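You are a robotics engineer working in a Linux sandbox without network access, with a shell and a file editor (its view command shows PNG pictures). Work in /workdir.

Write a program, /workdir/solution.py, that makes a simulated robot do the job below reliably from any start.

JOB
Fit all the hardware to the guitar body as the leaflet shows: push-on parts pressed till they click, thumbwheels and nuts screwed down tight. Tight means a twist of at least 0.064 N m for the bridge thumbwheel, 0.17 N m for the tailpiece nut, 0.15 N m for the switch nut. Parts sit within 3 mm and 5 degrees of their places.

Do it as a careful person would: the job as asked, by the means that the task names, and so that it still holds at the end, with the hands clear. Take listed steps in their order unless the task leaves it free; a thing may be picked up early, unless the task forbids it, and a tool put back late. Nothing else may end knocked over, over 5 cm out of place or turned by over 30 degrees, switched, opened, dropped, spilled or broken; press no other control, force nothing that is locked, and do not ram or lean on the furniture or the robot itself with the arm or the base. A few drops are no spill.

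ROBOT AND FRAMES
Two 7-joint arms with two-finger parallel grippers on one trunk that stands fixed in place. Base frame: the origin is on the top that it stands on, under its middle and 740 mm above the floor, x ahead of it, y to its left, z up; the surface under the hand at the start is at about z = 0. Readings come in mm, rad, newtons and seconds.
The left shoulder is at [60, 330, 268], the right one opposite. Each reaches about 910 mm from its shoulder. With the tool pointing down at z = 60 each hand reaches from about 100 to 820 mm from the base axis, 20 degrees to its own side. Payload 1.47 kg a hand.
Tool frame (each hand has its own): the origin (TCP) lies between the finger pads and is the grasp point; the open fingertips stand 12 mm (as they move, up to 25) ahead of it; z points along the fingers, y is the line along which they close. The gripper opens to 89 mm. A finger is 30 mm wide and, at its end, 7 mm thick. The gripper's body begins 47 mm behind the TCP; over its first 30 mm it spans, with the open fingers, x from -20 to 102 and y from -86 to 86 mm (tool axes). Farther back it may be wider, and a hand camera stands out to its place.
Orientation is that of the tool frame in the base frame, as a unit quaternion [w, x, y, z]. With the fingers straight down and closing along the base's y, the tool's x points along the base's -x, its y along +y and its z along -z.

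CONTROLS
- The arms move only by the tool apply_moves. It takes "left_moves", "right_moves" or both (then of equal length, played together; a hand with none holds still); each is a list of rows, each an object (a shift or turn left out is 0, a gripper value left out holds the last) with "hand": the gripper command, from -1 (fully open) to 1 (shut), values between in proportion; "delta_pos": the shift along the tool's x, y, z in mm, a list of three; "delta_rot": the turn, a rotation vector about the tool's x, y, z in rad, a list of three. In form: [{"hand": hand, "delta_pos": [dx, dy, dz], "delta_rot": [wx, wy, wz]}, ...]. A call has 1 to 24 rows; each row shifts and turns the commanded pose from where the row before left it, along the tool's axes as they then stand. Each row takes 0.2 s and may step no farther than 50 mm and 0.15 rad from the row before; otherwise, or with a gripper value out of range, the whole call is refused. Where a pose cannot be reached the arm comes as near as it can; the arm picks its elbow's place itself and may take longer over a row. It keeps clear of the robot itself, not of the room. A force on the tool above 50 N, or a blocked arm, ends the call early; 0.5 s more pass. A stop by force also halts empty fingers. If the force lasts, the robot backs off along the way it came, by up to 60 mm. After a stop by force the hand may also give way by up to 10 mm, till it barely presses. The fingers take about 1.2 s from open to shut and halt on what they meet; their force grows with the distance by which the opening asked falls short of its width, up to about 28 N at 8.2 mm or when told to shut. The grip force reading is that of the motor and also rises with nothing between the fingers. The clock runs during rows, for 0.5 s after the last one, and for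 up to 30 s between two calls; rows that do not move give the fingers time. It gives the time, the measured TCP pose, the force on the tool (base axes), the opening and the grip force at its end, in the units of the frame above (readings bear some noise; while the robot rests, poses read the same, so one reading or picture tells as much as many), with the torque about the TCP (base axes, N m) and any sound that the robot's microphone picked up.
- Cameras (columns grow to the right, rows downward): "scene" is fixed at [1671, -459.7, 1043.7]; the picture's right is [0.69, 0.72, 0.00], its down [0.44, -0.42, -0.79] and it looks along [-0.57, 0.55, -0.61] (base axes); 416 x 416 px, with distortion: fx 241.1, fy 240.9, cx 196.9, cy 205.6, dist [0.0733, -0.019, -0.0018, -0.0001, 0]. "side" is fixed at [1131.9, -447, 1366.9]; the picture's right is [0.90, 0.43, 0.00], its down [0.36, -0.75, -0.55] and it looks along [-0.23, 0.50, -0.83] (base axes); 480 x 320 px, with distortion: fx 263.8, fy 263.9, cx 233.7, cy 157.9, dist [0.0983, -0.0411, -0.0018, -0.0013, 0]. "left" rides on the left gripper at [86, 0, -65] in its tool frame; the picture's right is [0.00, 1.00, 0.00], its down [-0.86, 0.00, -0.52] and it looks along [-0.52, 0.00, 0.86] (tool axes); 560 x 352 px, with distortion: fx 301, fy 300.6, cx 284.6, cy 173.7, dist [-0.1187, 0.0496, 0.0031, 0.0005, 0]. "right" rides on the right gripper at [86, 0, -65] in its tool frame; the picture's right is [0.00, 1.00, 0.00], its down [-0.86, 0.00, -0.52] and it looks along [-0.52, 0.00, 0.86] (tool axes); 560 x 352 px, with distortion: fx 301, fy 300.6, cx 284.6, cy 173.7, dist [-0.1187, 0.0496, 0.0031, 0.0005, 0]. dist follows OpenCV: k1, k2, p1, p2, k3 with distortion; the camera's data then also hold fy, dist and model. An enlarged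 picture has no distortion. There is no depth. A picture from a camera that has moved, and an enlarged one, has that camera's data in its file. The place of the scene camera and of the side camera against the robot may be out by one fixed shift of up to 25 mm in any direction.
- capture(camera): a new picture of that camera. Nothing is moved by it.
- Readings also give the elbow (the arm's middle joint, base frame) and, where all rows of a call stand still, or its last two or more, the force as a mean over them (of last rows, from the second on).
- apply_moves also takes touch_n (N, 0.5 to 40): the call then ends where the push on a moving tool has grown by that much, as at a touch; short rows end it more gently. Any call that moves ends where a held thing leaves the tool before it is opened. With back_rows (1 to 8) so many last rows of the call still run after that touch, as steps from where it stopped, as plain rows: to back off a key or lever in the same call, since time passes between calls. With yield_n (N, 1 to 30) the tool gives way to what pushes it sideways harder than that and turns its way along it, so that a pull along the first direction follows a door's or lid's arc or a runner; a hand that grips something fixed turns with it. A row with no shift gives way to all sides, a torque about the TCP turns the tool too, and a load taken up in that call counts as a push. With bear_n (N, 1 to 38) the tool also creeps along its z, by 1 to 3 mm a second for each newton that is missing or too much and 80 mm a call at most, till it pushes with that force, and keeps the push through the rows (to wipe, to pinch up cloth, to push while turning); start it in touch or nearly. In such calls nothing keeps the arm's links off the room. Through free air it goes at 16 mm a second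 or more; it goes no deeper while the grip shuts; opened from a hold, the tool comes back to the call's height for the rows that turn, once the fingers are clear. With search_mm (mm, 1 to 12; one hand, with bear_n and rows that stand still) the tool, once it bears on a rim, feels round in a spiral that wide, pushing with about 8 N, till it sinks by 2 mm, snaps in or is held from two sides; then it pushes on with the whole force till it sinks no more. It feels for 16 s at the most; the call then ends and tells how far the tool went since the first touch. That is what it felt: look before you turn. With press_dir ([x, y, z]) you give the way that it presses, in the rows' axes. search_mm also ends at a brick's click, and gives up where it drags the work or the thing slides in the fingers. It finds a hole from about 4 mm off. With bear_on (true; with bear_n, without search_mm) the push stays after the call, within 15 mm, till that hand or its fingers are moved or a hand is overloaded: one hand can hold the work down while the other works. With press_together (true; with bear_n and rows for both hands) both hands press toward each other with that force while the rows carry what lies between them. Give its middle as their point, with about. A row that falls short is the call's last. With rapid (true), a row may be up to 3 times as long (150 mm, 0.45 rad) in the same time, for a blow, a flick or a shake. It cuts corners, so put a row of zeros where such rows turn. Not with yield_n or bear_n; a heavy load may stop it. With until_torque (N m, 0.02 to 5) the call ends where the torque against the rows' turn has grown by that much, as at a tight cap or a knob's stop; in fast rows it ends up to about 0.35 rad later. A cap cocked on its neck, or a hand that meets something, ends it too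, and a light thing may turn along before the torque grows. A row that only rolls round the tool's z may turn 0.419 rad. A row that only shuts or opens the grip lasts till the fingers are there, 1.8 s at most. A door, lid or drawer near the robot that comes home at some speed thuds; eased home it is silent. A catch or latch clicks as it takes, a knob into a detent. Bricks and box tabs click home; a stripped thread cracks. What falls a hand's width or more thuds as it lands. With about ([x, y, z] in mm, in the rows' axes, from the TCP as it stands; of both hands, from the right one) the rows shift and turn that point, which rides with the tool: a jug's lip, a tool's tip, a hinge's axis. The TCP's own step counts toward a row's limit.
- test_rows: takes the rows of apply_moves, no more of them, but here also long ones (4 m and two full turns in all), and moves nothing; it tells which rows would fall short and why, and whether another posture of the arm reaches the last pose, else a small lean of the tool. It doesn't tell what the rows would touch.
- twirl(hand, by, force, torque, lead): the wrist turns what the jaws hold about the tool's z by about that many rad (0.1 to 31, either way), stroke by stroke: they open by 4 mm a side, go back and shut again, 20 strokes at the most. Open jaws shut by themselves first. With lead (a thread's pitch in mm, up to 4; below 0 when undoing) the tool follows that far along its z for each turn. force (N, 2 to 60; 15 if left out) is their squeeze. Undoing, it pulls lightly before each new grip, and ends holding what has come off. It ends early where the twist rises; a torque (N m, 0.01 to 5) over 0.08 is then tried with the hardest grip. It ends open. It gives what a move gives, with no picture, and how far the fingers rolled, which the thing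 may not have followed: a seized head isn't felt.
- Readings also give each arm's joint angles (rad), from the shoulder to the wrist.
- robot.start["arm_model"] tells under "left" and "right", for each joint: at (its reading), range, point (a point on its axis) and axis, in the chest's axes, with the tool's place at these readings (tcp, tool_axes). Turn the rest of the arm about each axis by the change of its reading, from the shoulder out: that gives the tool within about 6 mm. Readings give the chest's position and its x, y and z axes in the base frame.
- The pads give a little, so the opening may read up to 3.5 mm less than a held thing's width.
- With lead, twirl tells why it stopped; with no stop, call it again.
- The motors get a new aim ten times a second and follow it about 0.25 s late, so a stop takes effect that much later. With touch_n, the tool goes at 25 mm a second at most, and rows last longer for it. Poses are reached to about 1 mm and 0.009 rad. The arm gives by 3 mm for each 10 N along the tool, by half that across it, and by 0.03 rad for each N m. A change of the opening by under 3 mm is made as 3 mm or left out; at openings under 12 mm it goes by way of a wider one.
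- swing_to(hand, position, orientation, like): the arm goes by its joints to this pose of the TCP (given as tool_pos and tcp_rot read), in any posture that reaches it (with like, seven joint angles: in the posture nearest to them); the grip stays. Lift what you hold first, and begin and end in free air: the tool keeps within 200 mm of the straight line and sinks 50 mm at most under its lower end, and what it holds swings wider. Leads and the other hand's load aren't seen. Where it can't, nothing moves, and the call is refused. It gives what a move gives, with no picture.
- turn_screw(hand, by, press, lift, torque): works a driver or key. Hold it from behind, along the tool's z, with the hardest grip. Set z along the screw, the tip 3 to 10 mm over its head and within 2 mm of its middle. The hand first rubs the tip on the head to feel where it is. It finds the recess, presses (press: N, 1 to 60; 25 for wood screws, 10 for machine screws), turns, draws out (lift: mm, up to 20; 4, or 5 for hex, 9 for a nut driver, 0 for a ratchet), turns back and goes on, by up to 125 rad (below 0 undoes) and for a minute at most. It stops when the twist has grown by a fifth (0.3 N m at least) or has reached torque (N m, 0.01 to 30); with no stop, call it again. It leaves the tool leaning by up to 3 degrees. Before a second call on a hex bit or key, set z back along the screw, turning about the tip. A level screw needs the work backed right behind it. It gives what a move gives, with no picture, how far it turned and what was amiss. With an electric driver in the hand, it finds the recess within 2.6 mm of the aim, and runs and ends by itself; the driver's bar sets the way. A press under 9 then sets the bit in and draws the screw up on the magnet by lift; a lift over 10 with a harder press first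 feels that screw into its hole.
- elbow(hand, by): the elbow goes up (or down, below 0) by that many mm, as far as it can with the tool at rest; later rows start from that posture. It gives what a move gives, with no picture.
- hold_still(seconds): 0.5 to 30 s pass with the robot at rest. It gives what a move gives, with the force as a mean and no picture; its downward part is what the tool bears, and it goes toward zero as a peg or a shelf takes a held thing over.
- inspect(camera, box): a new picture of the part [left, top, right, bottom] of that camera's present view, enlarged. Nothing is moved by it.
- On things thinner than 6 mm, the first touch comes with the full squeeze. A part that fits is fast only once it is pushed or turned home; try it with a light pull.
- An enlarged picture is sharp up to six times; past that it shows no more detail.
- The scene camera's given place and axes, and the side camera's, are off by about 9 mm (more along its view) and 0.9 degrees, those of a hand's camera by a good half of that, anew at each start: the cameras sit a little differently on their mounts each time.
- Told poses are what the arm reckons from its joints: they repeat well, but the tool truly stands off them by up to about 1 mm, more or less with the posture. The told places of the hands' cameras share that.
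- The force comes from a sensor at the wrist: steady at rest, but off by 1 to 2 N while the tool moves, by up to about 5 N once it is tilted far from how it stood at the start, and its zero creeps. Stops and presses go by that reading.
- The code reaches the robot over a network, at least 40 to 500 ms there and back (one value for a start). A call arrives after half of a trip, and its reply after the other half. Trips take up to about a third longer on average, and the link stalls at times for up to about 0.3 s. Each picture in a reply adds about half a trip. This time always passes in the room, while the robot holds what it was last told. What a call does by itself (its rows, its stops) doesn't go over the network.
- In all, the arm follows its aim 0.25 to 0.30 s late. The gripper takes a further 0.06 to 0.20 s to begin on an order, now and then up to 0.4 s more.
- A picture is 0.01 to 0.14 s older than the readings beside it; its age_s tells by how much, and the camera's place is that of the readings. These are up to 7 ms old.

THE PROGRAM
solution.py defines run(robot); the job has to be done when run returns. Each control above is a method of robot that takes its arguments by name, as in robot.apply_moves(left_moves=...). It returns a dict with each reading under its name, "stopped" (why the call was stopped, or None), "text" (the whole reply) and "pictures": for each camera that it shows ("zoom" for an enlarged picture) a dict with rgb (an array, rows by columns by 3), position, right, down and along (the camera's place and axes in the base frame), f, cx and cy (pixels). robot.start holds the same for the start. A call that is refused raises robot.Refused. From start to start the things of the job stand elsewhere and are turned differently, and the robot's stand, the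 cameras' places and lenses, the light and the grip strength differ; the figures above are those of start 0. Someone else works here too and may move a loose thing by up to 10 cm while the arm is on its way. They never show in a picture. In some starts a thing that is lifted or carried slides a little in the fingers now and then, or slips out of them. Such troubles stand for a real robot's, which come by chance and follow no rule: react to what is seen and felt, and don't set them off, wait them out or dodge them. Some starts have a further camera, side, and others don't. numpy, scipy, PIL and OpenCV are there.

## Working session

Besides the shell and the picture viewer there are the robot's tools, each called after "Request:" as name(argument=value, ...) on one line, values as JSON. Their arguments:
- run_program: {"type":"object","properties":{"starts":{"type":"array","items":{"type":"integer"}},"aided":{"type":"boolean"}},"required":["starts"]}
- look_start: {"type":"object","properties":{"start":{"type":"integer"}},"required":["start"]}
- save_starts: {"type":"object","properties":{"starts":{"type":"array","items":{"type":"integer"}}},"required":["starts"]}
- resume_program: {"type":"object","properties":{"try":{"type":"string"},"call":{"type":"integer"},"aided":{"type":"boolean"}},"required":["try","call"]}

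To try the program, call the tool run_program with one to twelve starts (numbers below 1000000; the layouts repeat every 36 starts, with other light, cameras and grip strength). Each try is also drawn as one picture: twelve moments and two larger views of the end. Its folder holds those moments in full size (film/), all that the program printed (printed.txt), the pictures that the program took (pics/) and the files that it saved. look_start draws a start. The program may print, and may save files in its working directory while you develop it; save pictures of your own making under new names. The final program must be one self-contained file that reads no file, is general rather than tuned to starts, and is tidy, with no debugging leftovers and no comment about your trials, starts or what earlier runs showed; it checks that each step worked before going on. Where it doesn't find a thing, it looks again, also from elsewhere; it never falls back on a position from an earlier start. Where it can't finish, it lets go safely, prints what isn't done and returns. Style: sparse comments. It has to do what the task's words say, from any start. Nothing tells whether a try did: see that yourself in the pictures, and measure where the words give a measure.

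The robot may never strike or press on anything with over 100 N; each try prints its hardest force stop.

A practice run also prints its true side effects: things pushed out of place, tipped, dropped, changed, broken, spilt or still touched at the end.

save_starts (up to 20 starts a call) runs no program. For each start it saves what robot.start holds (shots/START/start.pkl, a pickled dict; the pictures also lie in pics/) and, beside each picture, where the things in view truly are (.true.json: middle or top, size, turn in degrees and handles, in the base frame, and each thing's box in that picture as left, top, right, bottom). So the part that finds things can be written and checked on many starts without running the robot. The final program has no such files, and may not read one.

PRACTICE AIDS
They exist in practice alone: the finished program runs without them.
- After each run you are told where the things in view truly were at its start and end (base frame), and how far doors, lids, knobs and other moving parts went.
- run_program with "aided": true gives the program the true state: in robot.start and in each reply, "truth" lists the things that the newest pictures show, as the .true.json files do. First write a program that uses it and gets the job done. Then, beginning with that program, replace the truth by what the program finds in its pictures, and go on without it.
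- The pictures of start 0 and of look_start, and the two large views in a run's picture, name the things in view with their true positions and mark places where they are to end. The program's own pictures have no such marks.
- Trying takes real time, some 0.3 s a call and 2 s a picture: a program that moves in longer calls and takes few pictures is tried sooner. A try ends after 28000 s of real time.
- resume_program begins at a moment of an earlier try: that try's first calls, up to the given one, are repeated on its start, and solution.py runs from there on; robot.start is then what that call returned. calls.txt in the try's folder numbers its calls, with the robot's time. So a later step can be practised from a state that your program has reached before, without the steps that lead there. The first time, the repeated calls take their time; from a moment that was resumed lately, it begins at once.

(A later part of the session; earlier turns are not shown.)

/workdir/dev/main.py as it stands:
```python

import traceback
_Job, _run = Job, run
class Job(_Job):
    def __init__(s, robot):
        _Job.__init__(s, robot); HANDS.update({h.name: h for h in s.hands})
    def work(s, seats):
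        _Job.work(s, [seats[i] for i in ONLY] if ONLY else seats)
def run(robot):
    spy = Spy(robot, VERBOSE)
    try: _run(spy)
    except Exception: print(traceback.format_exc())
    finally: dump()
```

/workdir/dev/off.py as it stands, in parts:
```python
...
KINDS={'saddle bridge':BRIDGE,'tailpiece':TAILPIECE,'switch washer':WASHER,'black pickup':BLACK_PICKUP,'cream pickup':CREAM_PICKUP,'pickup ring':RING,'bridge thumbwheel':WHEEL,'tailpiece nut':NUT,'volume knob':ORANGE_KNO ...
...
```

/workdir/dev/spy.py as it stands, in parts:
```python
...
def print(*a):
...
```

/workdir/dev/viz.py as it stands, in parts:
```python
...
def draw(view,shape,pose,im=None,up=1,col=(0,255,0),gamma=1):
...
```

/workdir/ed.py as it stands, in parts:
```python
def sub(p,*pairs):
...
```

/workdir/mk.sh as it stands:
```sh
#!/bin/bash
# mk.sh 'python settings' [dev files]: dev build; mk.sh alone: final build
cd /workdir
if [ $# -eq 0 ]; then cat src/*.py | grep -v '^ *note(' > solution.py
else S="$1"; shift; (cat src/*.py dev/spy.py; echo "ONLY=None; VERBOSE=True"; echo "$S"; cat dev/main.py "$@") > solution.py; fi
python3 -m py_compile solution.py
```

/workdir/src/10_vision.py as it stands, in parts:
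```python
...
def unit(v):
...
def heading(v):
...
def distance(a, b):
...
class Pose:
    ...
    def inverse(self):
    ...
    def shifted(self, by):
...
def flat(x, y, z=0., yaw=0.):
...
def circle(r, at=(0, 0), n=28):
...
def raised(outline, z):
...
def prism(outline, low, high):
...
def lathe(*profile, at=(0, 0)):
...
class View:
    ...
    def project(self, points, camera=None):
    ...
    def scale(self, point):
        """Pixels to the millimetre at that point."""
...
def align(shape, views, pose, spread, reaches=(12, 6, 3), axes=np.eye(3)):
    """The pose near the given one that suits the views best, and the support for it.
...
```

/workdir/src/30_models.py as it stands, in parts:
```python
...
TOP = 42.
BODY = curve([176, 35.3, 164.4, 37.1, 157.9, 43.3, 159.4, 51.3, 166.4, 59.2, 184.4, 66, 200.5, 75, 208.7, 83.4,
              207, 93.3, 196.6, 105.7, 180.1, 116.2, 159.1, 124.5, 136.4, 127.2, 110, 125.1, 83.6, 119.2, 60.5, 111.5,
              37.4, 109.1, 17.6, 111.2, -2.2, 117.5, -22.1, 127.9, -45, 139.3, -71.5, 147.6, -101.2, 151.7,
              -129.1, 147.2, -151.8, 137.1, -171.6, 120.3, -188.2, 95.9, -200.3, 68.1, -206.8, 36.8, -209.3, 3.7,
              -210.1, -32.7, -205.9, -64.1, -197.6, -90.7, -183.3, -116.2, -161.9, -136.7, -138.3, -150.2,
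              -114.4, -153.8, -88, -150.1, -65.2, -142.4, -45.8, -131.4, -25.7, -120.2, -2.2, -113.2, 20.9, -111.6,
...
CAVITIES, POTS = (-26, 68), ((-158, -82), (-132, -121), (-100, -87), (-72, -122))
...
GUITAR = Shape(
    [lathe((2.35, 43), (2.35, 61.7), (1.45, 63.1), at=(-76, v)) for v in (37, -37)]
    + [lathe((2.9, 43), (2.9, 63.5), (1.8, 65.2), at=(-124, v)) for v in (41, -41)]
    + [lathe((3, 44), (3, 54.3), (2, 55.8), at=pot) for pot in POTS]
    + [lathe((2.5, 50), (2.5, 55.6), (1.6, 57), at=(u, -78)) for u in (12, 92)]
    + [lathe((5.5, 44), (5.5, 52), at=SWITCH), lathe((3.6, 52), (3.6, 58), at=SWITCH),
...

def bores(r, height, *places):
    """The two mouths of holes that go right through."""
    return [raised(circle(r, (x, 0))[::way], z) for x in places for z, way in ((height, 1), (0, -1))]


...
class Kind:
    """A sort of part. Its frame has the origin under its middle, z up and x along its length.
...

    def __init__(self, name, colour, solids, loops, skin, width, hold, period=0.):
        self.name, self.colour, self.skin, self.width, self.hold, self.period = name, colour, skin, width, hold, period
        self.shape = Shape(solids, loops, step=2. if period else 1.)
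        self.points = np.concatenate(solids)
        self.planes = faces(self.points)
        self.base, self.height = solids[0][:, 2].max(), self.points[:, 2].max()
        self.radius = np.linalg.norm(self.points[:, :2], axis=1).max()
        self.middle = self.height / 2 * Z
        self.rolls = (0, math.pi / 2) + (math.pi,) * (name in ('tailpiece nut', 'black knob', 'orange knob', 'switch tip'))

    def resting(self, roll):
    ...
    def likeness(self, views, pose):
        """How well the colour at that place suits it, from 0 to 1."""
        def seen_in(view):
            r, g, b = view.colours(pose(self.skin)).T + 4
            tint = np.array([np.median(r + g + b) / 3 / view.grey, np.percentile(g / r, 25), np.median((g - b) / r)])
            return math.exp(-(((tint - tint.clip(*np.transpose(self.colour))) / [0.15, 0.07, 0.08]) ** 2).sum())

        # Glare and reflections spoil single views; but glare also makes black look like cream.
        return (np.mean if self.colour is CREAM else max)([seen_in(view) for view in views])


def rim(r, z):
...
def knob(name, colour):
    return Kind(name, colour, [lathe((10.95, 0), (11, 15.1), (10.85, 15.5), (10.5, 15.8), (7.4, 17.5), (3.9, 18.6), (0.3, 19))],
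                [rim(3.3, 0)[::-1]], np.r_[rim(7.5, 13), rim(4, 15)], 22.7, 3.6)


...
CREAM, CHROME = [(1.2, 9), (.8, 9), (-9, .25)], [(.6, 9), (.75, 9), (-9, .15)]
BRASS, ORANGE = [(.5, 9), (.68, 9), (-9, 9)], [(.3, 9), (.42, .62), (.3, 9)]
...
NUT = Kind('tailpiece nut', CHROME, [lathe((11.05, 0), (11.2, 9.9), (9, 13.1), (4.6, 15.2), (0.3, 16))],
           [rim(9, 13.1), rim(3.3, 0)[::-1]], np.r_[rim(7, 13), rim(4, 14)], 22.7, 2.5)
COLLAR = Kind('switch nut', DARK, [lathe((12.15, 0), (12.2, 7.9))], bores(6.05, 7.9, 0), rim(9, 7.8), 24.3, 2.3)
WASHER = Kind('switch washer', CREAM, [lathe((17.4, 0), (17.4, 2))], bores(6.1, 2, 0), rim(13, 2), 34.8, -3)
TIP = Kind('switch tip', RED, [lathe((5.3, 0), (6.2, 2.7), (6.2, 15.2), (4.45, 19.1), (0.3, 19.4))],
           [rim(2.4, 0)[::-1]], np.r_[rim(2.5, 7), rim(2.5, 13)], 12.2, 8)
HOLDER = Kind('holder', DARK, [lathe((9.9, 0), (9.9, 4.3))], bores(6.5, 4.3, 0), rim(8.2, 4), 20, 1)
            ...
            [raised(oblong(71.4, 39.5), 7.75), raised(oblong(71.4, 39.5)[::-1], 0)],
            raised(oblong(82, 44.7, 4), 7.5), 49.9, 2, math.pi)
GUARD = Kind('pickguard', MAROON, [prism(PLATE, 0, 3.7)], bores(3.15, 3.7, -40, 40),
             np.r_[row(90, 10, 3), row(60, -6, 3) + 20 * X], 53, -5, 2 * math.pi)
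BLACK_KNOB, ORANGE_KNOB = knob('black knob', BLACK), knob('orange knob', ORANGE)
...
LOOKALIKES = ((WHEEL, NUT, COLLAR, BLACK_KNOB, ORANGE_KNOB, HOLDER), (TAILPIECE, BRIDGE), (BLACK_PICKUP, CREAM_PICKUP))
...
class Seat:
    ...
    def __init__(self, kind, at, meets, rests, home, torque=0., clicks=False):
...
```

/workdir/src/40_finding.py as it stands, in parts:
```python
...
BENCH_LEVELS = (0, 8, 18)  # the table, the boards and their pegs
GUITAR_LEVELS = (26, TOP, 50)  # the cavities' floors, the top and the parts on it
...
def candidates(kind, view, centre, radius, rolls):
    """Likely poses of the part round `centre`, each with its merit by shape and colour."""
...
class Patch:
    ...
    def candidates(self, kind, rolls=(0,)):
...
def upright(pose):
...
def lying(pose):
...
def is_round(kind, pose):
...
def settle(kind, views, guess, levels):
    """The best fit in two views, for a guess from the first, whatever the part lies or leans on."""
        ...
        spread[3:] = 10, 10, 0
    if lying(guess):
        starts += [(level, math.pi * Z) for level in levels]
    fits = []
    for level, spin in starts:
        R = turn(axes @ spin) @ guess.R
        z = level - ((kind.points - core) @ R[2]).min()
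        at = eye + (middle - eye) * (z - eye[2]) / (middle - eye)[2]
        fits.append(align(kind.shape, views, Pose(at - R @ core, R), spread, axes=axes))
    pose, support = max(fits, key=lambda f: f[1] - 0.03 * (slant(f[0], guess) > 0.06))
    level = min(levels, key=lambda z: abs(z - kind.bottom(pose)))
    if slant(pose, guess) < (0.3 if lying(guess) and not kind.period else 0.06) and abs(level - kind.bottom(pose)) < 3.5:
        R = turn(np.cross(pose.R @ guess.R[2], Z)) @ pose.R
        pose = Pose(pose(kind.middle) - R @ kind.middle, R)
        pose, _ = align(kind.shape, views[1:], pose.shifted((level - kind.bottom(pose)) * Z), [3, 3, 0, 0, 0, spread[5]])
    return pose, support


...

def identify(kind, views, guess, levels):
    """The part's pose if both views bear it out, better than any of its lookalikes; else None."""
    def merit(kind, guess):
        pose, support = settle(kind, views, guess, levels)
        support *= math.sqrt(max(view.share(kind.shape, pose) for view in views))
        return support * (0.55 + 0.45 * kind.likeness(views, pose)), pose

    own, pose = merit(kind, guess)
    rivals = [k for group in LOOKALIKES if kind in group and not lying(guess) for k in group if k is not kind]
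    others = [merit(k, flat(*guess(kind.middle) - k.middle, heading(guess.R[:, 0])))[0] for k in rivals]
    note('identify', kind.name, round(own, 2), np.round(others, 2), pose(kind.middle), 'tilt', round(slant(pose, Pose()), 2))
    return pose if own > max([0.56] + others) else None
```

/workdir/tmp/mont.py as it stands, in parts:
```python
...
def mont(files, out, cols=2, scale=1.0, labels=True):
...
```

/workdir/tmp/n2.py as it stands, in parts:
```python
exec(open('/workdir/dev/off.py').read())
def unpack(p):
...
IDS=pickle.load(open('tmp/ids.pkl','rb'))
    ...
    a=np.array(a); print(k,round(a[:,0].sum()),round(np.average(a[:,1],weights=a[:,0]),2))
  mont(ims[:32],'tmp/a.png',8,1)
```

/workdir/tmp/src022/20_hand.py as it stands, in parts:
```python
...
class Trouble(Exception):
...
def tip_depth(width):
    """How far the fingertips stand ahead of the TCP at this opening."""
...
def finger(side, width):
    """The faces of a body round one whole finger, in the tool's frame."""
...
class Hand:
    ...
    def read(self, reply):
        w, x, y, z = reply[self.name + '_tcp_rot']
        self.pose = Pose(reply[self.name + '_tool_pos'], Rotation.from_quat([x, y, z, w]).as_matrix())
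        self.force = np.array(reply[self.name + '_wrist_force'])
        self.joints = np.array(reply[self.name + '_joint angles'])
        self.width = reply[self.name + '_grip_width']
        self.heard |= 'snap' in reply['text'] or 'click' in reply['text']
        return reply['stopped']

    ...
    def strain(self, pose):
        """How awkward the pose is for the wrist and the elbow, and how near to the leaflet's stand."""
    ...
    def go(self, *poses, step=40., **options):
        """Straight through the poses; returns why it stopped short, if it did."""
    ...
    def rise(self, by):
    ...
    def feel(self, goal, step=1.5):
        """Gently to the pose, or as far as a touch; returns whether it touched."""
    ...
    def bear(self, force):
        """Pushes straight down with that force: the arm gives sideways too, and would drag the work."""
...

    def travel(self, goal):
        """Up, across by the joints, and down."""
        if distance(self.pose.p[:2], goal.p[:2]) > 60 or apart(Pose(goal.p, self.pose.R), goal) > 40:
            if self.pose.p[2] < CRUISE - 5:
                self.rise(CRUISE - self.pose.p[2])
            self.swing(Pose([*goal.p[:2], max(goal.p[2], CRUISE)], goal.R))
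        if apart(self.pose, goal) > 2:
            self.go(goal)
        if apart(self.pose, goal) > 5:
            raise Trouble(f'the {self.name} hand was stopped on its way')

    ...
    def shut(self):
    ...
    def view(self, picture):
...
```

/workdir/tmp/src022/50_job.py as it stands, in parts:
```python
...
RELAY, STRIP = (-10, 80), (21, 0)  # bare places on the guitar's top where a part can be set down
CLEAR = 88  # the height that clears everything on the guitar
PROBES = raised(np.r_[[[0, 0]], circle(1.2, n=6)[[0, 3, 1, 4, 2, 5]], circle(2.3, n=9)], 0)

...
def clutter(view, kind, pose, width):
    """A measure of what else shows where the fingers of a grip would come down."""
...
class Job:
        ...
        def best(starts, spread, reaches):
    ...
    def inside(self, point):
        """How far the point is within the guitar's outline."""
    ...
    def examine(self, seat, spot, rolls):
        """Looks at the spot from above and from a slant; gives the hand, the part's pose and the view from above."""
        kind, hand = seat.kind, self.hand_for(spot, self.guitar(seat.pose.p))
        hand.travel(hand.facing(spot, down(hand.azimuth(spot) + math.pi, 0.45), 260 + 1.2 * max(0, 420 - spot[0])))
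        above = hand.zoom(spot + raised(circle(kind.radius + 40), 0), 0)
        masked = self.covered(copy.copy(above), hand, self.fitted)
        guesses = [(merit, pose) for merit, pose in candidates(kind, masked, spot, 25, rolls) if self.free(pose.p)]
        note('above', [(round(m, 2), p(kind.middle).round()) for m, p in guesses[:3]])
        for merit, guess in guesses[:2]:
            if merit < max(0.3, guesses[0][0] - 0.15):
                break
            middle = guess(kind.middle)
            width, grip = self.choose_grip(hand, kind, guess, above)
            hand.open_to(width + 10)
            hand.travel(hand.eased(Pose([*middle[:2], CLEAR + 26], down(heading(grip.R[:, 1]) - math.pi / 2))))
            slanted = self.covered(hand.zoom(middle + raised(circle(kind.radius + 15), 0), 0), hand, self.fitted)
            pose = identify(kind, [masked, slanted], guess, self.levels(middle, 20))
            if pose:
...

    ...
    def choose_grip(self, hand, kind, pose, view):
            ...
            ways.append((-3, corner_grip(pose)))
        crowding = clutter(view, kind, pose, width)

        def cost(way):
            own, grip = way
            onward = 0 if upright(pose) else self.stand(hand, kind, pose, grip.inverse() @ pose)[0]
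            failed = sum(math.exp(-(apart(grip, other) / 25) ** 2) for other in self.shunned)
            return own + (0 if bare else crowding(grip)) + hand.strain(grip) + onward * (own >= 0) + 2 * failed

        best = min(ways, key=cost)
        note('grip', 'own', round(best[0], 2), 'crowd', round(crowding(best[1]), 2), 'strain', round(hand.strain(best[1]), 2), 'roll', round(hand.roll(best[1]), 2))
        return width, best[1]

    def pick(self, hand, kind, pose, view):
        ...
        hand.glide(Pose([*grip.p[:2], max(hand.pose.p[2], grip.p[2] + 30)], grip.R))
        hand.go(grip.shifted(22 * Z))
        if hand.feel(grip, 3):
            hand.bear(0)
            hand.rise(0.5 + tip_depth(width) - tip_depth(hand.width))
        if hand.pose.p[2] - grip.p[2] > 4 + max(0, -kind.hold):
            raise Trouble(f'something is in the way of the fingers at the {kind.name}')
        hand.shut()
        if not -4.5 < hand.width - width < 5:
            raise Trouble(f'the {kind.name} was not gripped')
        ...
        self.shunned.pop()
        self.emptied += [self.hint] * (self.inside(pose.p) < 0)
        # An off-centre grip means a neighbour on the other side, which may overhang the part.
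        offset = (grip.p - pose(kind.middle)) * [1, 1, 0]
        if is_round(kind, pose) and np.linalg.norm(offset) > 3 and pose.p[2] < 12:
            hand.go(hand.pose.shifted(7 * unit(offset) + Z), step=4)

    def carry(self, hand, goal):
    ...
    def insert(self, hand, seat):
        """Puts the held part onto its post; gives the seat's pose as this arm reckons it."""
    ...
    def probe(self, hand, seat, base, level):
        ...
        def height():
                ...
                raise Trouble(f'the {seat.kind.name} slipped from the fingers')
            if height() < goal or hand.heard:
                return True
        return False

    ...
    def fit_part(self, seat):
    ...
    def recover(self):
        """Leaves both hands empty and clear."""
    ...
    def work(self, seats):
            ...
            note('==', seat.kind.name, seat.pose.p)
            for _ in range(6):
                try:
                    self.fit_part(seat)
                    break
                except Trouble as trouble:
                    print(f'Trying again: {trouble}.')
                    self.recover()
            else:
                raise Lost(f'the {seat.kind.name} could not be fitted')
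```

```bash
cd /workdir && cat > tmp/e.py <<'E'
import sys; sys.path.insert(0,'/workdir')
from ed import sub
sub('src/20_hand.py',
"""        self.force = np.array(reply[self.name + '_wrist_force'])
""","""        self.force, self.moment = np.array(reply[self.name + '_wrist_force']), np.array(reply[self.name + '_moment'])
""",
"""    def travel(self, goal):
""","""    def free_side(self):
        \"\"\"Toward the other finger from the one that stands on something.\"\"\"
        self.bear(0)
        rest = self.moment
        self.bear(9)
        way = np.sign((self.moment - rest) @ self.pose.R[:, 0])
        note('free side', (self.moment - rest) @ self.pose.R)
        self.bear(0)
        return way * self.pose.R[:, 1]

    def travel(self, goal):
""")
sub('src/30_models.py',
"""    def __init__(self, name, colour, solids, loops, skin, width, hold, period=0.):
        self.name, self.colour, self.skin, self.width, self.hold, self.period = name, colour, skin, width, hold, period
""","""    def __init__(self, name, colour, solids, loops, skin, width, hold, period=0., faces_up=2):
        self.name, self.colour, self.skin, self.width, self.hold, self.period = name, colour, skin, width, hold, period
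        self.rolls = (0, math.pi / 2, math.pi)[:faces_up]
""",
"""        self.rolls = (0, math.pi / 2) + (math.pi,) * (name in ('tailpiece nut', 'black knob', 'orange knob', 'switch tip'))
""","",
"""        # Glare and reflections spoil single views; but glare also makes black look like cream.
        return (np.mean if self.colour is CREAM else max)""","""        # Glare spoils single views of metal and of black, and makes them look like cream or orange.
        return (np.mean if self.colour in (CREAM, ORANGE) else max)""",
"rim(4, 15)], 22.7, 3.6)","rim(4, 15)], 22.7, 3.6, faces_up=3)",
"rim(4, 14)], 22.7, 2.5)","rim(4, 14)], 22.7, 2.5, faces_up=3)",
"rim(13, 2), 34.8, -3)","rim(13, 2), 34.8, -3, faces_up=1)",
"rim(2.5, 13)], 12.2, 8)","rim(2.5, 13)], 12.2, 8, faces_up=3)",
"7.5), 49.9, 2, math.pi)","7.5), 49.9, 2, math.pi, faces_up=1)",
"53, -5, 2 * math.pi)","53, -5, 2 * math.pi, faces_up=1)",
"""

def bores(r""","""

def bulk():
    \"\"\"Points all over the guitar's top, its sides and its posts.\"\"\"
    grid = np.mgrid[-210:210:4., -155:155:4.].reshape(2, -1).T
    top = [(u, v) for u, v in grid if cv2.pointPolygonTest(BODY.astype(np.float32), (u, v), False) > 0
           and all(abs(u - cavity) > 20 or abs(v) > 36 for cavity in CAVITIES)]
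    return np.r_[raised(top, TOP - 3), prism(BODY, 10, 25), GUITAR.P[GUITAR.P[:, 2] > TOP]]


SOLID = bulk()


def bores(r""")
sub('src/40_finding.py',
"""        fits.append(align(kind.shape, views, Pose(at - R @ core, R), spread, axes=axes))
""","""        pose, _ = align(kind.shape, views, Pose(at - R @ core, R), spread, axes=axes)
        # The arm errs a little differently at each view.
        fits.append((pose, np.mean([align(kind.shape, [view], pose, [1, 1, 0, 0, 0, 0], (6, 3))[1] for view in views])))
""",
"""def identify(kind, views, guess, levels):""","""def identify(kind, views, guesses, levels):""",
"""    own, pose = merit(kind, guess)
    rivals = [k for group in LOOKALIKES if kind in group and not lying(guess) for k in group if k is not kind]
    others = [merit(k, flat(*guess(kind.middle) - k.middle, heading(guess.R[:, 0])))[0] for k in rivals]
""","""    own, pose = max((merit(kind, guess) for guess in guesses), key=lambda f: f[0] + 0.05 * upright(f[1]))
    rivals = [k for group in LOOKALIKES if kind in group for k in group if k is not kind]
    others = [merit(k, flat(*pose(kind.middle) - k.middle, heading(pose.R[:, 0])))[0] for k in rivals]
""",
"""    return pose if own > max([0.56] + others) else None
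""","""    faint = kind is NUT and upright(pose)  # its sides mirror what it stands on
    return pose if own > max([0.52 if faint else 0.62] + others) else None


def overhang(view, kind, pose):
    \"\"\"The shift that takes the part from under the rim of the washer, which lies high on its peg.\"\"\"
    for merit, washer in candidates(WASHER, view, np.r_[pose.p[:2], 18], kind.radius + 22, (0,)):
        if merit > 0.7 and kind is not WASHER:
            away = min((pose(kind.shape.P) - washer.p) * [1, 1, 0], key=np.linalg.norm)
            return unit(away) * max(0, WASHER.radius + 5 - np.linalg.norm(away))
    return np.zeros(3)
""")
sub('src/50_job.py',
"""        for merit, guess in guesses[:2]:
            if merit < max(0.3, guesses[0][0] - 0.15):
                break
            middle = guess(kind.middle)
            width, grip = self.choose_grip(hand, kind, guess, above)
""","""        guesses = [pose for merit, pose in guesses if merit > max(0.3, guesses[0][0] - 0.25)]
        for _ in range(2):
            if not guesses:
                break
            middle = guesses[0](kind.middle)
            here = [guess for guess in guesses if distance(guess(kind.middle)[:2], middle[:2]) < 10]
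            guesses = [guess for guess in guesses if guess not in here]
            width, grip = self.choose_grip(hand, kind, here[0], above)
""",
"[masked, slanted], guess, self","[masked, slanted], here, self",
"""        crowding = clutter(view, kind, pose, width)

""","""        crowding = clutter(view, kind, pose, width)
        known = self.guitar(np.concatenate([SOLID] + [seat.pose(seat.kind.shape.P) for seat in self.fitted]))
        known, fingers = known[np.linalg.norm(known - pose.p, axis=1) < 90], [finger(side, width + 9) for side in (1, -1)]

        def clash(grip):
            points = grip.inverse()(known)
            return max((1.5 - (points @ planes[:, :3].T + planes[:, 3]).max(1)).max(initial=0) for planes in fingers)

""",
"return own + (0 if bare else crowding(grip)) + hand.strain","return own + (0 if bare else crowding(grip) + 2 * clash(grip)) + hand.strain",
"'strain', round(hand.strain(best[1]), 2),","'clash', round(clash(best[1]), 2), 'strain', round(hand.strain(best[1]), 2),",
"""        hand.go(grip.shifted(22 * Z))
        if hand.feel(grip, 3):
            hand.bear(0)
            hand.rise(0.5 + tip_depth(width) - tip_depth(hand.width))
        if hand.pose.p[2] - grip.p[2] > 4 + max(0, -kind.hold):
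            raise Trouble(f'something is in the way of the fingers at the {kind.name}')
        hand.shut()
""","""        if self.inside(grip.p) < -60:
            hand.go(Pose([*grip.p[:2], max(LOOSE + 28, grip.p[2] + 15)], grip.R))
        if hand.feel(grip, 3):
            hand.bear(0)
            if hand.pose.p[2] - grip.p[2] > 3.5 + max(0, -kind.hold):
                self.draw_clear(hand, kind, pose)
                raise Trouble(f'something is in the way of the fingers at the {kind.name}')
            hand.rise(0.5 + tip_depth(width) - tip_depth(hand.width))
        hand.shut()
""",
"""        # An off-centre grip means a neighbour on the other side, which may overhang the part.
        offset = (grip.p - pose(kind.middle)) * [1, 1, 0]
        if is_round(kind, pose) and np.linalg.norm(offset) > 3 and pose.p[2] < 12:
            hand.go(hand.pose.shifted(7 * unit(offset) + Z), step=4)
""","""        aside = overhang(view, kind, pose)
        if aside.any():
            note('overhang', aside)
            hand.go(hand.pose.shifted(aside + 0.5 * Z), step=3)

    def draw_clear(self, hand, kind, pose):
        \"\"\"Slides the part away from what a finger stands on, if the fingers reach it from there.\"\"\"
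        if hand.pose.p[2] - tip_depth(hand.width) < pose(kind.points)[:, 2].max() - 2:
            away = hand.free_side()
            hand.rise(0.7 + tip_depth(kind.width) - tip_depth(hand.width))
            hand.shut()
            hand.feel(hand.pose.shifted(12 * away))
            self.hint = self.hint + 10 * away
""",
"""            if height() < goal or hand.heard:
""","""            if height() < max(goal, (2 * seat.rests + seat.meets) / 3) or hand.heard:
""",
"""            for _ in range(6):
                try:
                    self.fit_part(seat)
                    break
                except Trouble as trouble:
                    print(f'Trying again: {trouble}.')
                    self.recover()
""","""            for attempt in range(9):
                try:
                    self.fit_part(seat)
                    break
                except Trouble as trouble:
                    print(f'Trying again: {trouble}.')
                    self.recover()
                if attempt == 4 and self.hint is not None:
                    self.doubted += [(seat.kind, self.hint)] * 2
                    self.hint = None
""",
"CLEAR = 88  # the height that clears everything on the guitar\n","CLEAR, LOOSE = 88, 46  # the heights that clear everything on the guitar and beside it\n")
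E
python3 tmp/e.py; cat > tmp/id2.py <<'E'
__name__='x'; exec(open('tmp/n2.py').read()); __name__='__main__'
NAMES={k.name:k for k in KINDS.values()}; NOTES=[]
def note(*a): NOTES.append(a)
def one(d):
    k=NAMES[d['kind']]; V=[view(unpack(p)) for p in (d['a'],d['b'])]; c=d['c'].copy(); c[2]=42 if d['on'] else 8
    C=candidates(k,V[0],c,25,k.rolls); C=[p for m,p in C if m>max(.3,C[0][0]-.25) and distance(p(k.middle)[:2],c[:2])<12]
    if not C: return d['run'][4:]+f":{d['n']}",k.name,d['true'],d['old'],0,0,False,0,0
    p=identify(k,V,C,GUITAR_LEVELS if d['on'] else BENCH_LEVELS); a=NOTES[-1]
    return d['run'][4:]+f":{d['n']}",k.name,d['true'],d['old'],float(a[2]),round(float(a[2]-max(a[3],default=0)),2),p is not None,round(distance(a[4],d['c']),1),a[6]
from multiprocessing import Pool
with Pool(2) as P: R=P.map(one,IDS,4)
for k in KINDS.values():
    a=sorted((r for r in R if r[1]==k.name and r[2]),key=lambda r:r[4]); b=sorted((r for r in R if r[1]==k.name and not r[2] and r[5]>0),key=lambda r:-r[4])
    if a: print(f'{k.name:14s} {sum(r[6] for r in a)}/{len(a)}',[r[4] for r in a[:4]],f'{np.mean([r[4] for r in a]):.2f} margin {min(r[5] for r in a):.2f} moved',[(r[0],r[7],r[8]) for r in a if r[7]>1.5],'| false',[(r[0],r[4],r[8]) for r in b[:4]])
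E
time python3 tmp/id2.py
```

```text
bridge         8/8 [0.72, 0.74, 0.74, 0.76] 0.77 margin 0.46 moved [('start0:431', 18.0, 1.57)] | false [('start0:464', 0.39, 1.57), ('start0:478', 0.39, 1.57), ('start0:506', 0.39, 1.57), ('start0:520', 0.39, 1.57)]
tailpiece      13/13 [0.8, 0.81, 0.81, 0.82] 0.84 margin 0.56 moved [] | false []
switch washer  5/5 [0.82, 0.84, 0.9, 0.92] 0.89 margin 0.82 moved [] | false []
black pickup   7/7 [0.78, 0.82, 0.82, 0.83] 0.82 margin 0.35 moved [] | false []
cream pickup   7/7 [0.8, 0.81, 0.81, 0.81] 0.81 margin 0.33 moved [] | false []
pickup ring    12/12 [0.91, 0.93, 0.93, 0.93] 0.94 margin 0.91 moved [] | false []
thumbwheel     25/25 [0.69, 0.77, 0.8, 0.81] 0.87 margin 0.18 moved [] | false [('start27:163', 0.52, 0.0), ('start27:110', 0.51, 0.0), ('start27:241', 0.46, 1.57), ('start27:220', 0.28, 1.57)]
tailpiece nut  31/31 [0.55, 0.57, 0.6, 0.61] 0.69 margin 0.07 moved [('start50:303', 9.0, 0.0), ('start58:301', 6.1, 0.0)] | false [('start50:300', 0.6, 0.0), ('start0:258', 0.49, 0.0), ('start4:244', 0.49, 0.0), ('start0:330', 0.48, 0.0)]
orange knob    16/16 [0.72, 0.73, 0.73, 0.73] 0.77 margin 0.33 moved [] | false []
black knob     20/20 [0.69, 0.74, 0.75, 0.77] 0.79 margin 0.20 moved [] | false []
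switch nut     5/5 [0.79, 0.81, 0.83, 0.86] 0.83 margin 0.20 moved [] | false []
switch tip     12/12 [0.69, 0.78, 0.82, 0.82] 0.84 margin 0.69 moved [] | false []
pickguard      7/7 [0.85, 0.87, 0.89, 0.89] 0.88 margin 0.85 moved [] | false []
real	0m49.532s
user	1m37.002s
sys	0m0.492s
```

```bash
cd /workdir && cat > tmp/n4.py <<'E'
__name__='x'; exec(open('tmp/n2.py').read())
NOTES=[]
def note(*a): NOTES.append(a)
ims=[]; k=NUT
for d in IDS:
    if d['kind']!=k.name or (d['true'] and d['old']>.6): continue
    V=[view(unpack(p)) for p in (d['a'],d['b'])]; c=d['c'].copy(); c[2]=42 if d['on'] else 8
    C=candidates(k,V[0],c,25,k.rolls); C=[p for m,p in C if m>max(.3,C[0][0]-.25) and distance(p(k.middle)[:2],c[:2])<12]; lv=GUITAR_LEVELS if d['on'] else BENCH_LEVELS
    if not C: continue
    identify(k,V,C,lv); a=NOTES[-1]
    if a[2]<.44 or a[2]<max(a[3]): continue
    pose,s=max((settle(k,V,g,lv) for g in C),key=lambda f:f[1]+.05*upright(f[0]))
    print(d['run'],d['n'],d['true'],a[2],a[3],a[4],[(l,round(settle(k,V,C[0],(l,))[1],2)) for l in lv])
    for v in V:
        cc=v.project(pose(k.middle)); r=v.scale(pose.p)*(k.radius+12)
        M=np.array([[100/r,0,100-cc[0]*100/r],[0,100/r,100-cc[1]*100/r]])
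        im=cv2.warpAffine(draw(v,k.shape,pose,gamma=.7),M,(200,200),flags=cv2.INTER_CUBIC); cv2.putText(im,str(d['n']),(3,16),0,.6,(0,255,255),1); ims.append(im)
mont(ims[:32],'tmp/a.png',8,1)
E
python3 tmp/n4.py
```

```text
022_start0 330 False 0.47 [0.42 0.26 0.43 0.24 0.27] [ 641.35 -333.36   30.64] [(0, np.float64(0.41)), (8, np.float64(0.4)), (18, np.float64(0.41))]
022_start0 335 False 0.47 [0.47 0.31 0.42 0.23 0.3 ] [ 658.15 -337.15   26.  ] [(0, np.float64(0.46)), (8, np.float64(0.47)), (18, np.float64(0.44))]
022_start27 215 True 0.57 [0.4  0.39 0.28 0.28 0.43] [463.97 205.06  16.  ] [(0, np.float64(0.42)), (8, np.float64(0.57)), (18, np.float64(0.38))]
022_start50 158 True 0.6 [0.46 0.47 0.29 0.29 0.43] [465.02 303.53  16.  ] [(0, np.float64(0.45)), (8, np.float64(0.5)), (18, np.float64(0.42))]
022_start50 300 False 0.6 [0.49 0.44 0.32 0.32 0.46] [465.21 249.32   8.  ] [(0, np.float64(0.6)), (8, np.float64(0.6)), (18, np.float64(0.4))]
022_start50 303 True 0.55 [0.48 0.46 0.29 0.29 0.48] [465.92 253.01  16.  ] [(0, np.float64(0.51)), (8, np.float64(0.42)), (18, np.float64(0.41))]
022_start58 301 True 0.76 [0.53 0.48 0.35 0.35 0.45] [ 475.35 -176.38   50.  ] [(26, np.float64(0.45)), (42.0, np.float64(0.76)), (50, np.float64(0.47))]
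021_start0 258 False 0.49 [0.45 0.29 0.4  0.25 0.3 ] [ 641.21 -333.3    30.92] [(0, np.float64(0.3)), (8, np.float64(0.35)), (18, np.float64(0.49))]
021_start0 330 False 0.48 [0.44 0.29 0.42 0.25 0.3 ] [ 641.11 -333.39   30.01] [(0, np.float64(0.43)), (8, np.float64(0.41)), (18, np.float64(0.43))]
021_start0 337 False 0.47 [0.47 0.24 0.26 0.25 0.3 ] [ 657.86 -284.73   30.61] [(0, np.float64(0.42)), (8, np.float64(0.38)), (18, np.float64(0.38))]
021_start0 387 False 0.47 [0.43 0.23 0.26 0.26 0.29] [ 657.82 -284.46   29.81] [(0, np.float64(0.42)), (8, np.float64(0.41)), (18, np.float64(0.46))]
021_start0 439 False 0.47 [0.45 0.28 0.26 0.26 0.29] [ 658.02 -284.55   30.47] [(0, np.float64(0.43)), (8, np.float64(0.41)), (18, np.float64(0.39))]
021_start4 244 False 0.49 [0.47 0.28 0.26 0.26 0.3 ] [ 647.41 -261.17   31.32] [(0, np.float64(0.33)), (8, np.float64(0.34)), (18, np.float64(0.49))]
021_start4 258 False 0.47 [0.46 0.27 0.44 0.24 0.25] [ 648.01 -261.3    30.99] [(0, np.float64(0.3)), (8, np.float64(0.31)), (18, np.float64(0.47))]
```

View /workdir/tmp/a.png

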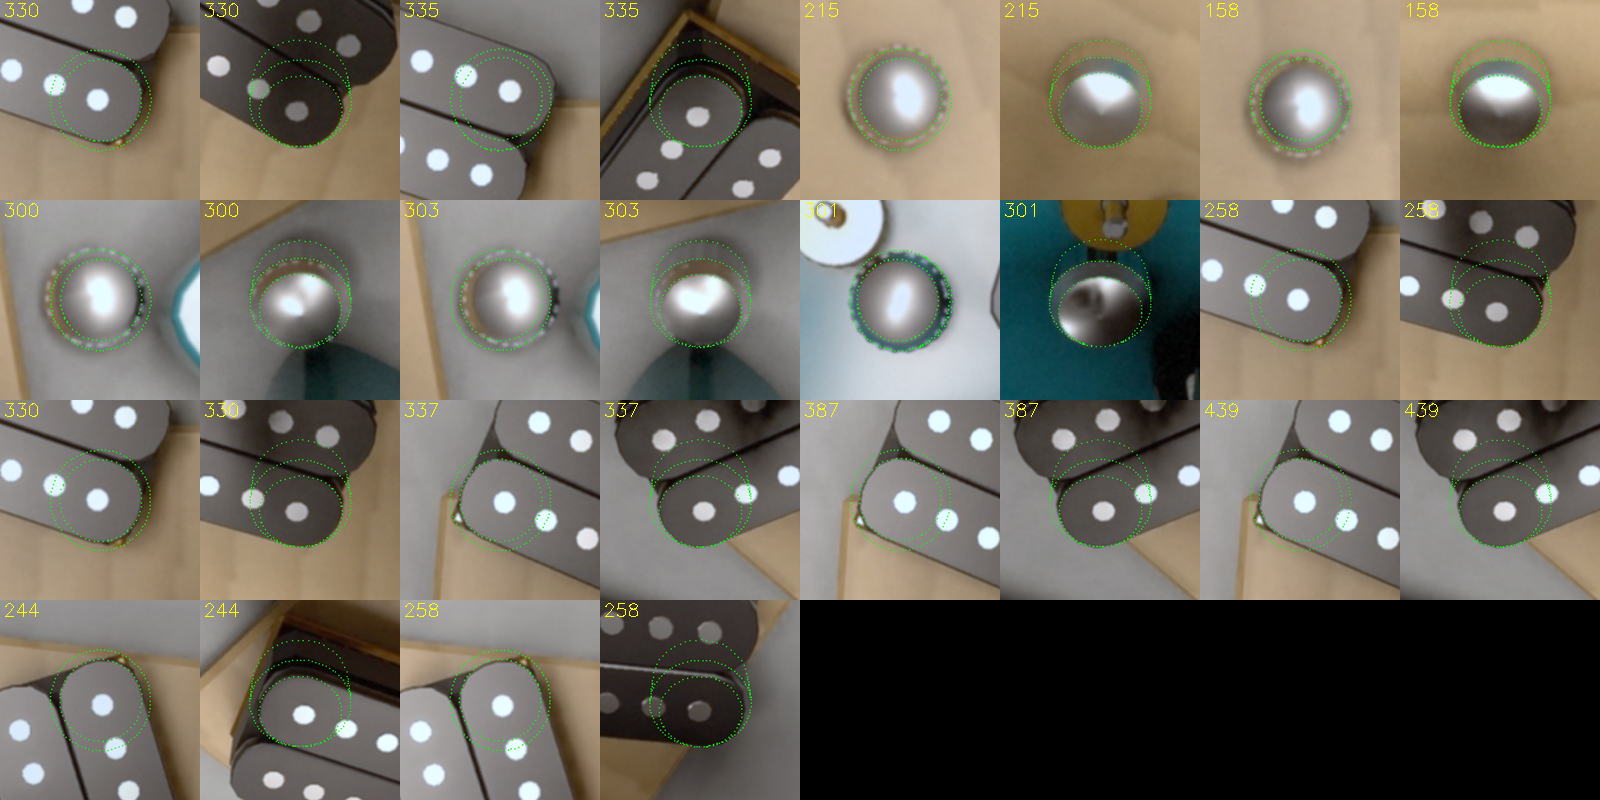

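```bash
cd /workdir && cat > tmp/n5.py <<'E'
__name__='x'; exec(open('tmp/n2.py').read())
ims=[]; k=NUT
def mk(prof,loops): return Kind('n',CHROME,[lathe(*prof)],loops,NUT.skin,22.7,2.5)
P=((11.05, 0), (11.2, 9.9), (9, 13.1), (4.6, 15.2), (0.3, 16))
A=NUT
B=mk(P,[rim(9,13.1),rim(9,13.1)])
C=mk(((10.9, 0), (10.9, 9.9), (9, 13.1), (4.6, 15.2), (0.3, 16)),[rim(9,13.1)])
D=mk(((11.05, 0), (11.2, 9.9), (8.8, 13.3), (4.6, 15.2), (0.3, 16)),[rim(8.8,13.3)])
E=mk(((11.05, 0), (11.2, 9.9), (9.2, 13.), (4.6, 15.2), (0.3, 16)),[rim(9.2,13.)])
R=[]
for d in IDS:
    if d['kind']!=k.name or not d['true'] or d['tilt']>.1: continue
    v=view(unpack(d['a'])); pose=Pose(d['c']-k.middle); row_=[]
    for K in (A,B,C,D,E):
        F=[align(K.shape,[v],pose.shifted([*o,0]),[2,2,0,0,0,0],(6,3)) for o in np.r_[[[0,0]],circle(1.6,n=6)]]
        q,s=max(F,key=lambda f:f[1]); row_+=[F[0][1],s,distance(F[0][0].p,q.p)]
        if K is A: qa=q; sa=s
    R.append(row_)
    if row_[2]>.5 or sa<.62:
        cc=v.project(qa(k.middle)); r=v.scale(pose.p)*(k.radius+5)
        M=np.array([[100/r,0,100-cc[0]*100/r],[0,100/r,100-cc[1]*100/r]])
        im=cv2.warpAffine(draw(v,k.shape,qa,gamma=.7),M,(200,200),flags=cv2.INTER_CUBIC); cv2.putText(im,f"{d['n']} {row_[0]:.2f} {sa:.2f} {row_[2]:.1f}",(3,16),0,.6,(0,255,255),1); ims.append(im)
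R=np.array(R); print(R.mean(0).reshape(-1,3),R.min(0).reshape(-1,3), v.scale(pose.p))
mont(ims[:32],'tmp/a.png',8,1)
E
python3 tmp/n5.py
```

```text
[[0.66 0.68 0.26]
 [0.66 0.68 0.33]
 [0.64 0.66 0.42]
 [0.7  0.72 0.25]
 [0.6  0.62 0.43]] [[0.44 0.53 0.  ]
 [0.45 0.52 0.  ]
 [0.44 0.51 0.  ]
 [0.41 0.56 0.  ]
 [0.49 0.5  0.  ]] 3.4213567420298165
```

View /workdir/tmp/a.png

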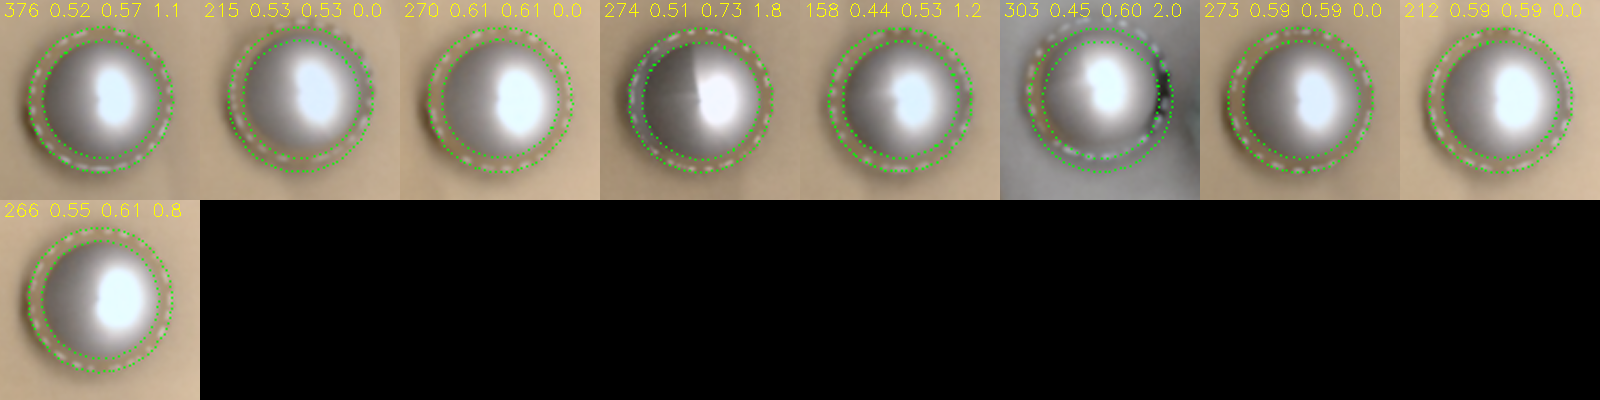

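```bash
cd /workdir && cat > tmp/n6.py <<'E'
__name__='x'; exec(open('tmp/n2.py').read()); __name__='__main__'
k=NUT
def mk(r,z,ro,zo=9.9): return Kind('n',CHROME,[lathe((11.05, 0), (ro, zo), (r, z), (4.6, 15.2), (0.3, 16))],[rim(r,z)],NUT.skin,22.7,2.5)
DD=[(Pose(d['c']-k.middle),[view(unpack(d[j])) for j in 'ab']) for d in IDS if d['kind']==k.name and d['true'] and d['tilt']<.1 and d['n']!=301]
def one(a):
    K=mk(*a); R=[]
    for pose,V in DD:
        R.append([max(align(K.shape,[v],pose.shifted([*o,0]),[2,2,0,0,0,0],(6,3))[1] for o in np.r_[[[0,0]],circle(1.6,n=4)]) for v in V])
    return a,np.mean(R,0),np.mean(R,1).min()
from multiprocessing import Pool
with Pool(2) as P:
    for r in P.map(one,[(9,13.1,11.2),(8.8,13.1,11.2),(8.6,13.1,11.2),(8.4,13.1,11.2),(8.7,13.4,11.2),(8.7,12.8,11.2),(8.7,13.1,11.05),(8.7,13.1,11.35),(8.7,13.1,11.2,10.3),(8.7,13.1,11.2,9.5)]): print(r)
E
python3 tmp/n6.py
```

```text
((9, 13.1, 11.2), array([0.68, 0.71]), np.float64(0.5885655985955845))
((8.8, 13.1, 11.2), array([0.71, 0.65]), np.float64(0.559147159720903))
((8.6, 13.1, 11.2), array([0.67, 0.56]), np.float64(0.5277667503560105))
((8.4, 13.1, 11.2), array([0.59, 0.48]), np.float64(0.475319060080671))
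((8.7, 13.4, 11.2), array([0.7 , 0.61]), np.float64(0.5519834209011568))
((8.7, 12.8, 11.2), array([0.69, 0.6 ]), np.float64(0.5506463474301311))
((8.7, 13.1, 11.05), array([0.69, 0.58]), np.float64(0.5410072140973822))
((8.7, 13.1, 11.35), array([0.7, 0.6]), np.float64(0.5488473202954852))
((8.7, 13.1, 11.2, 10.3), array([0.7, 0.6]), np.float64(0.5527492228747432))
((8.7, 13.1, 11.2, 9.5), array([0.69, 0.6 ]), np.float64(0.5447461479763298))
```

```bash
cd /workdir && cat > dev/relay.py <<'E'

_Job2 = Job
class Job(_Job2):
    done = set()
    def can_fit(s, hand, seat):
        if seat.kind in FORCE and seat not in s.done:
            s.done.add(seat); return False
        return _Job2.can_fit(s, hand, seat)
E
./mk.sh 'ONLY=[0,1,5,13,11]; FORCE=[WASHER]' dev/relay.py && sed -i 's/ONLY=\[0,1,5,13,11\]/ONLY=[0,1,5,11,13]/' solution.py
```

```text
(no output)
```

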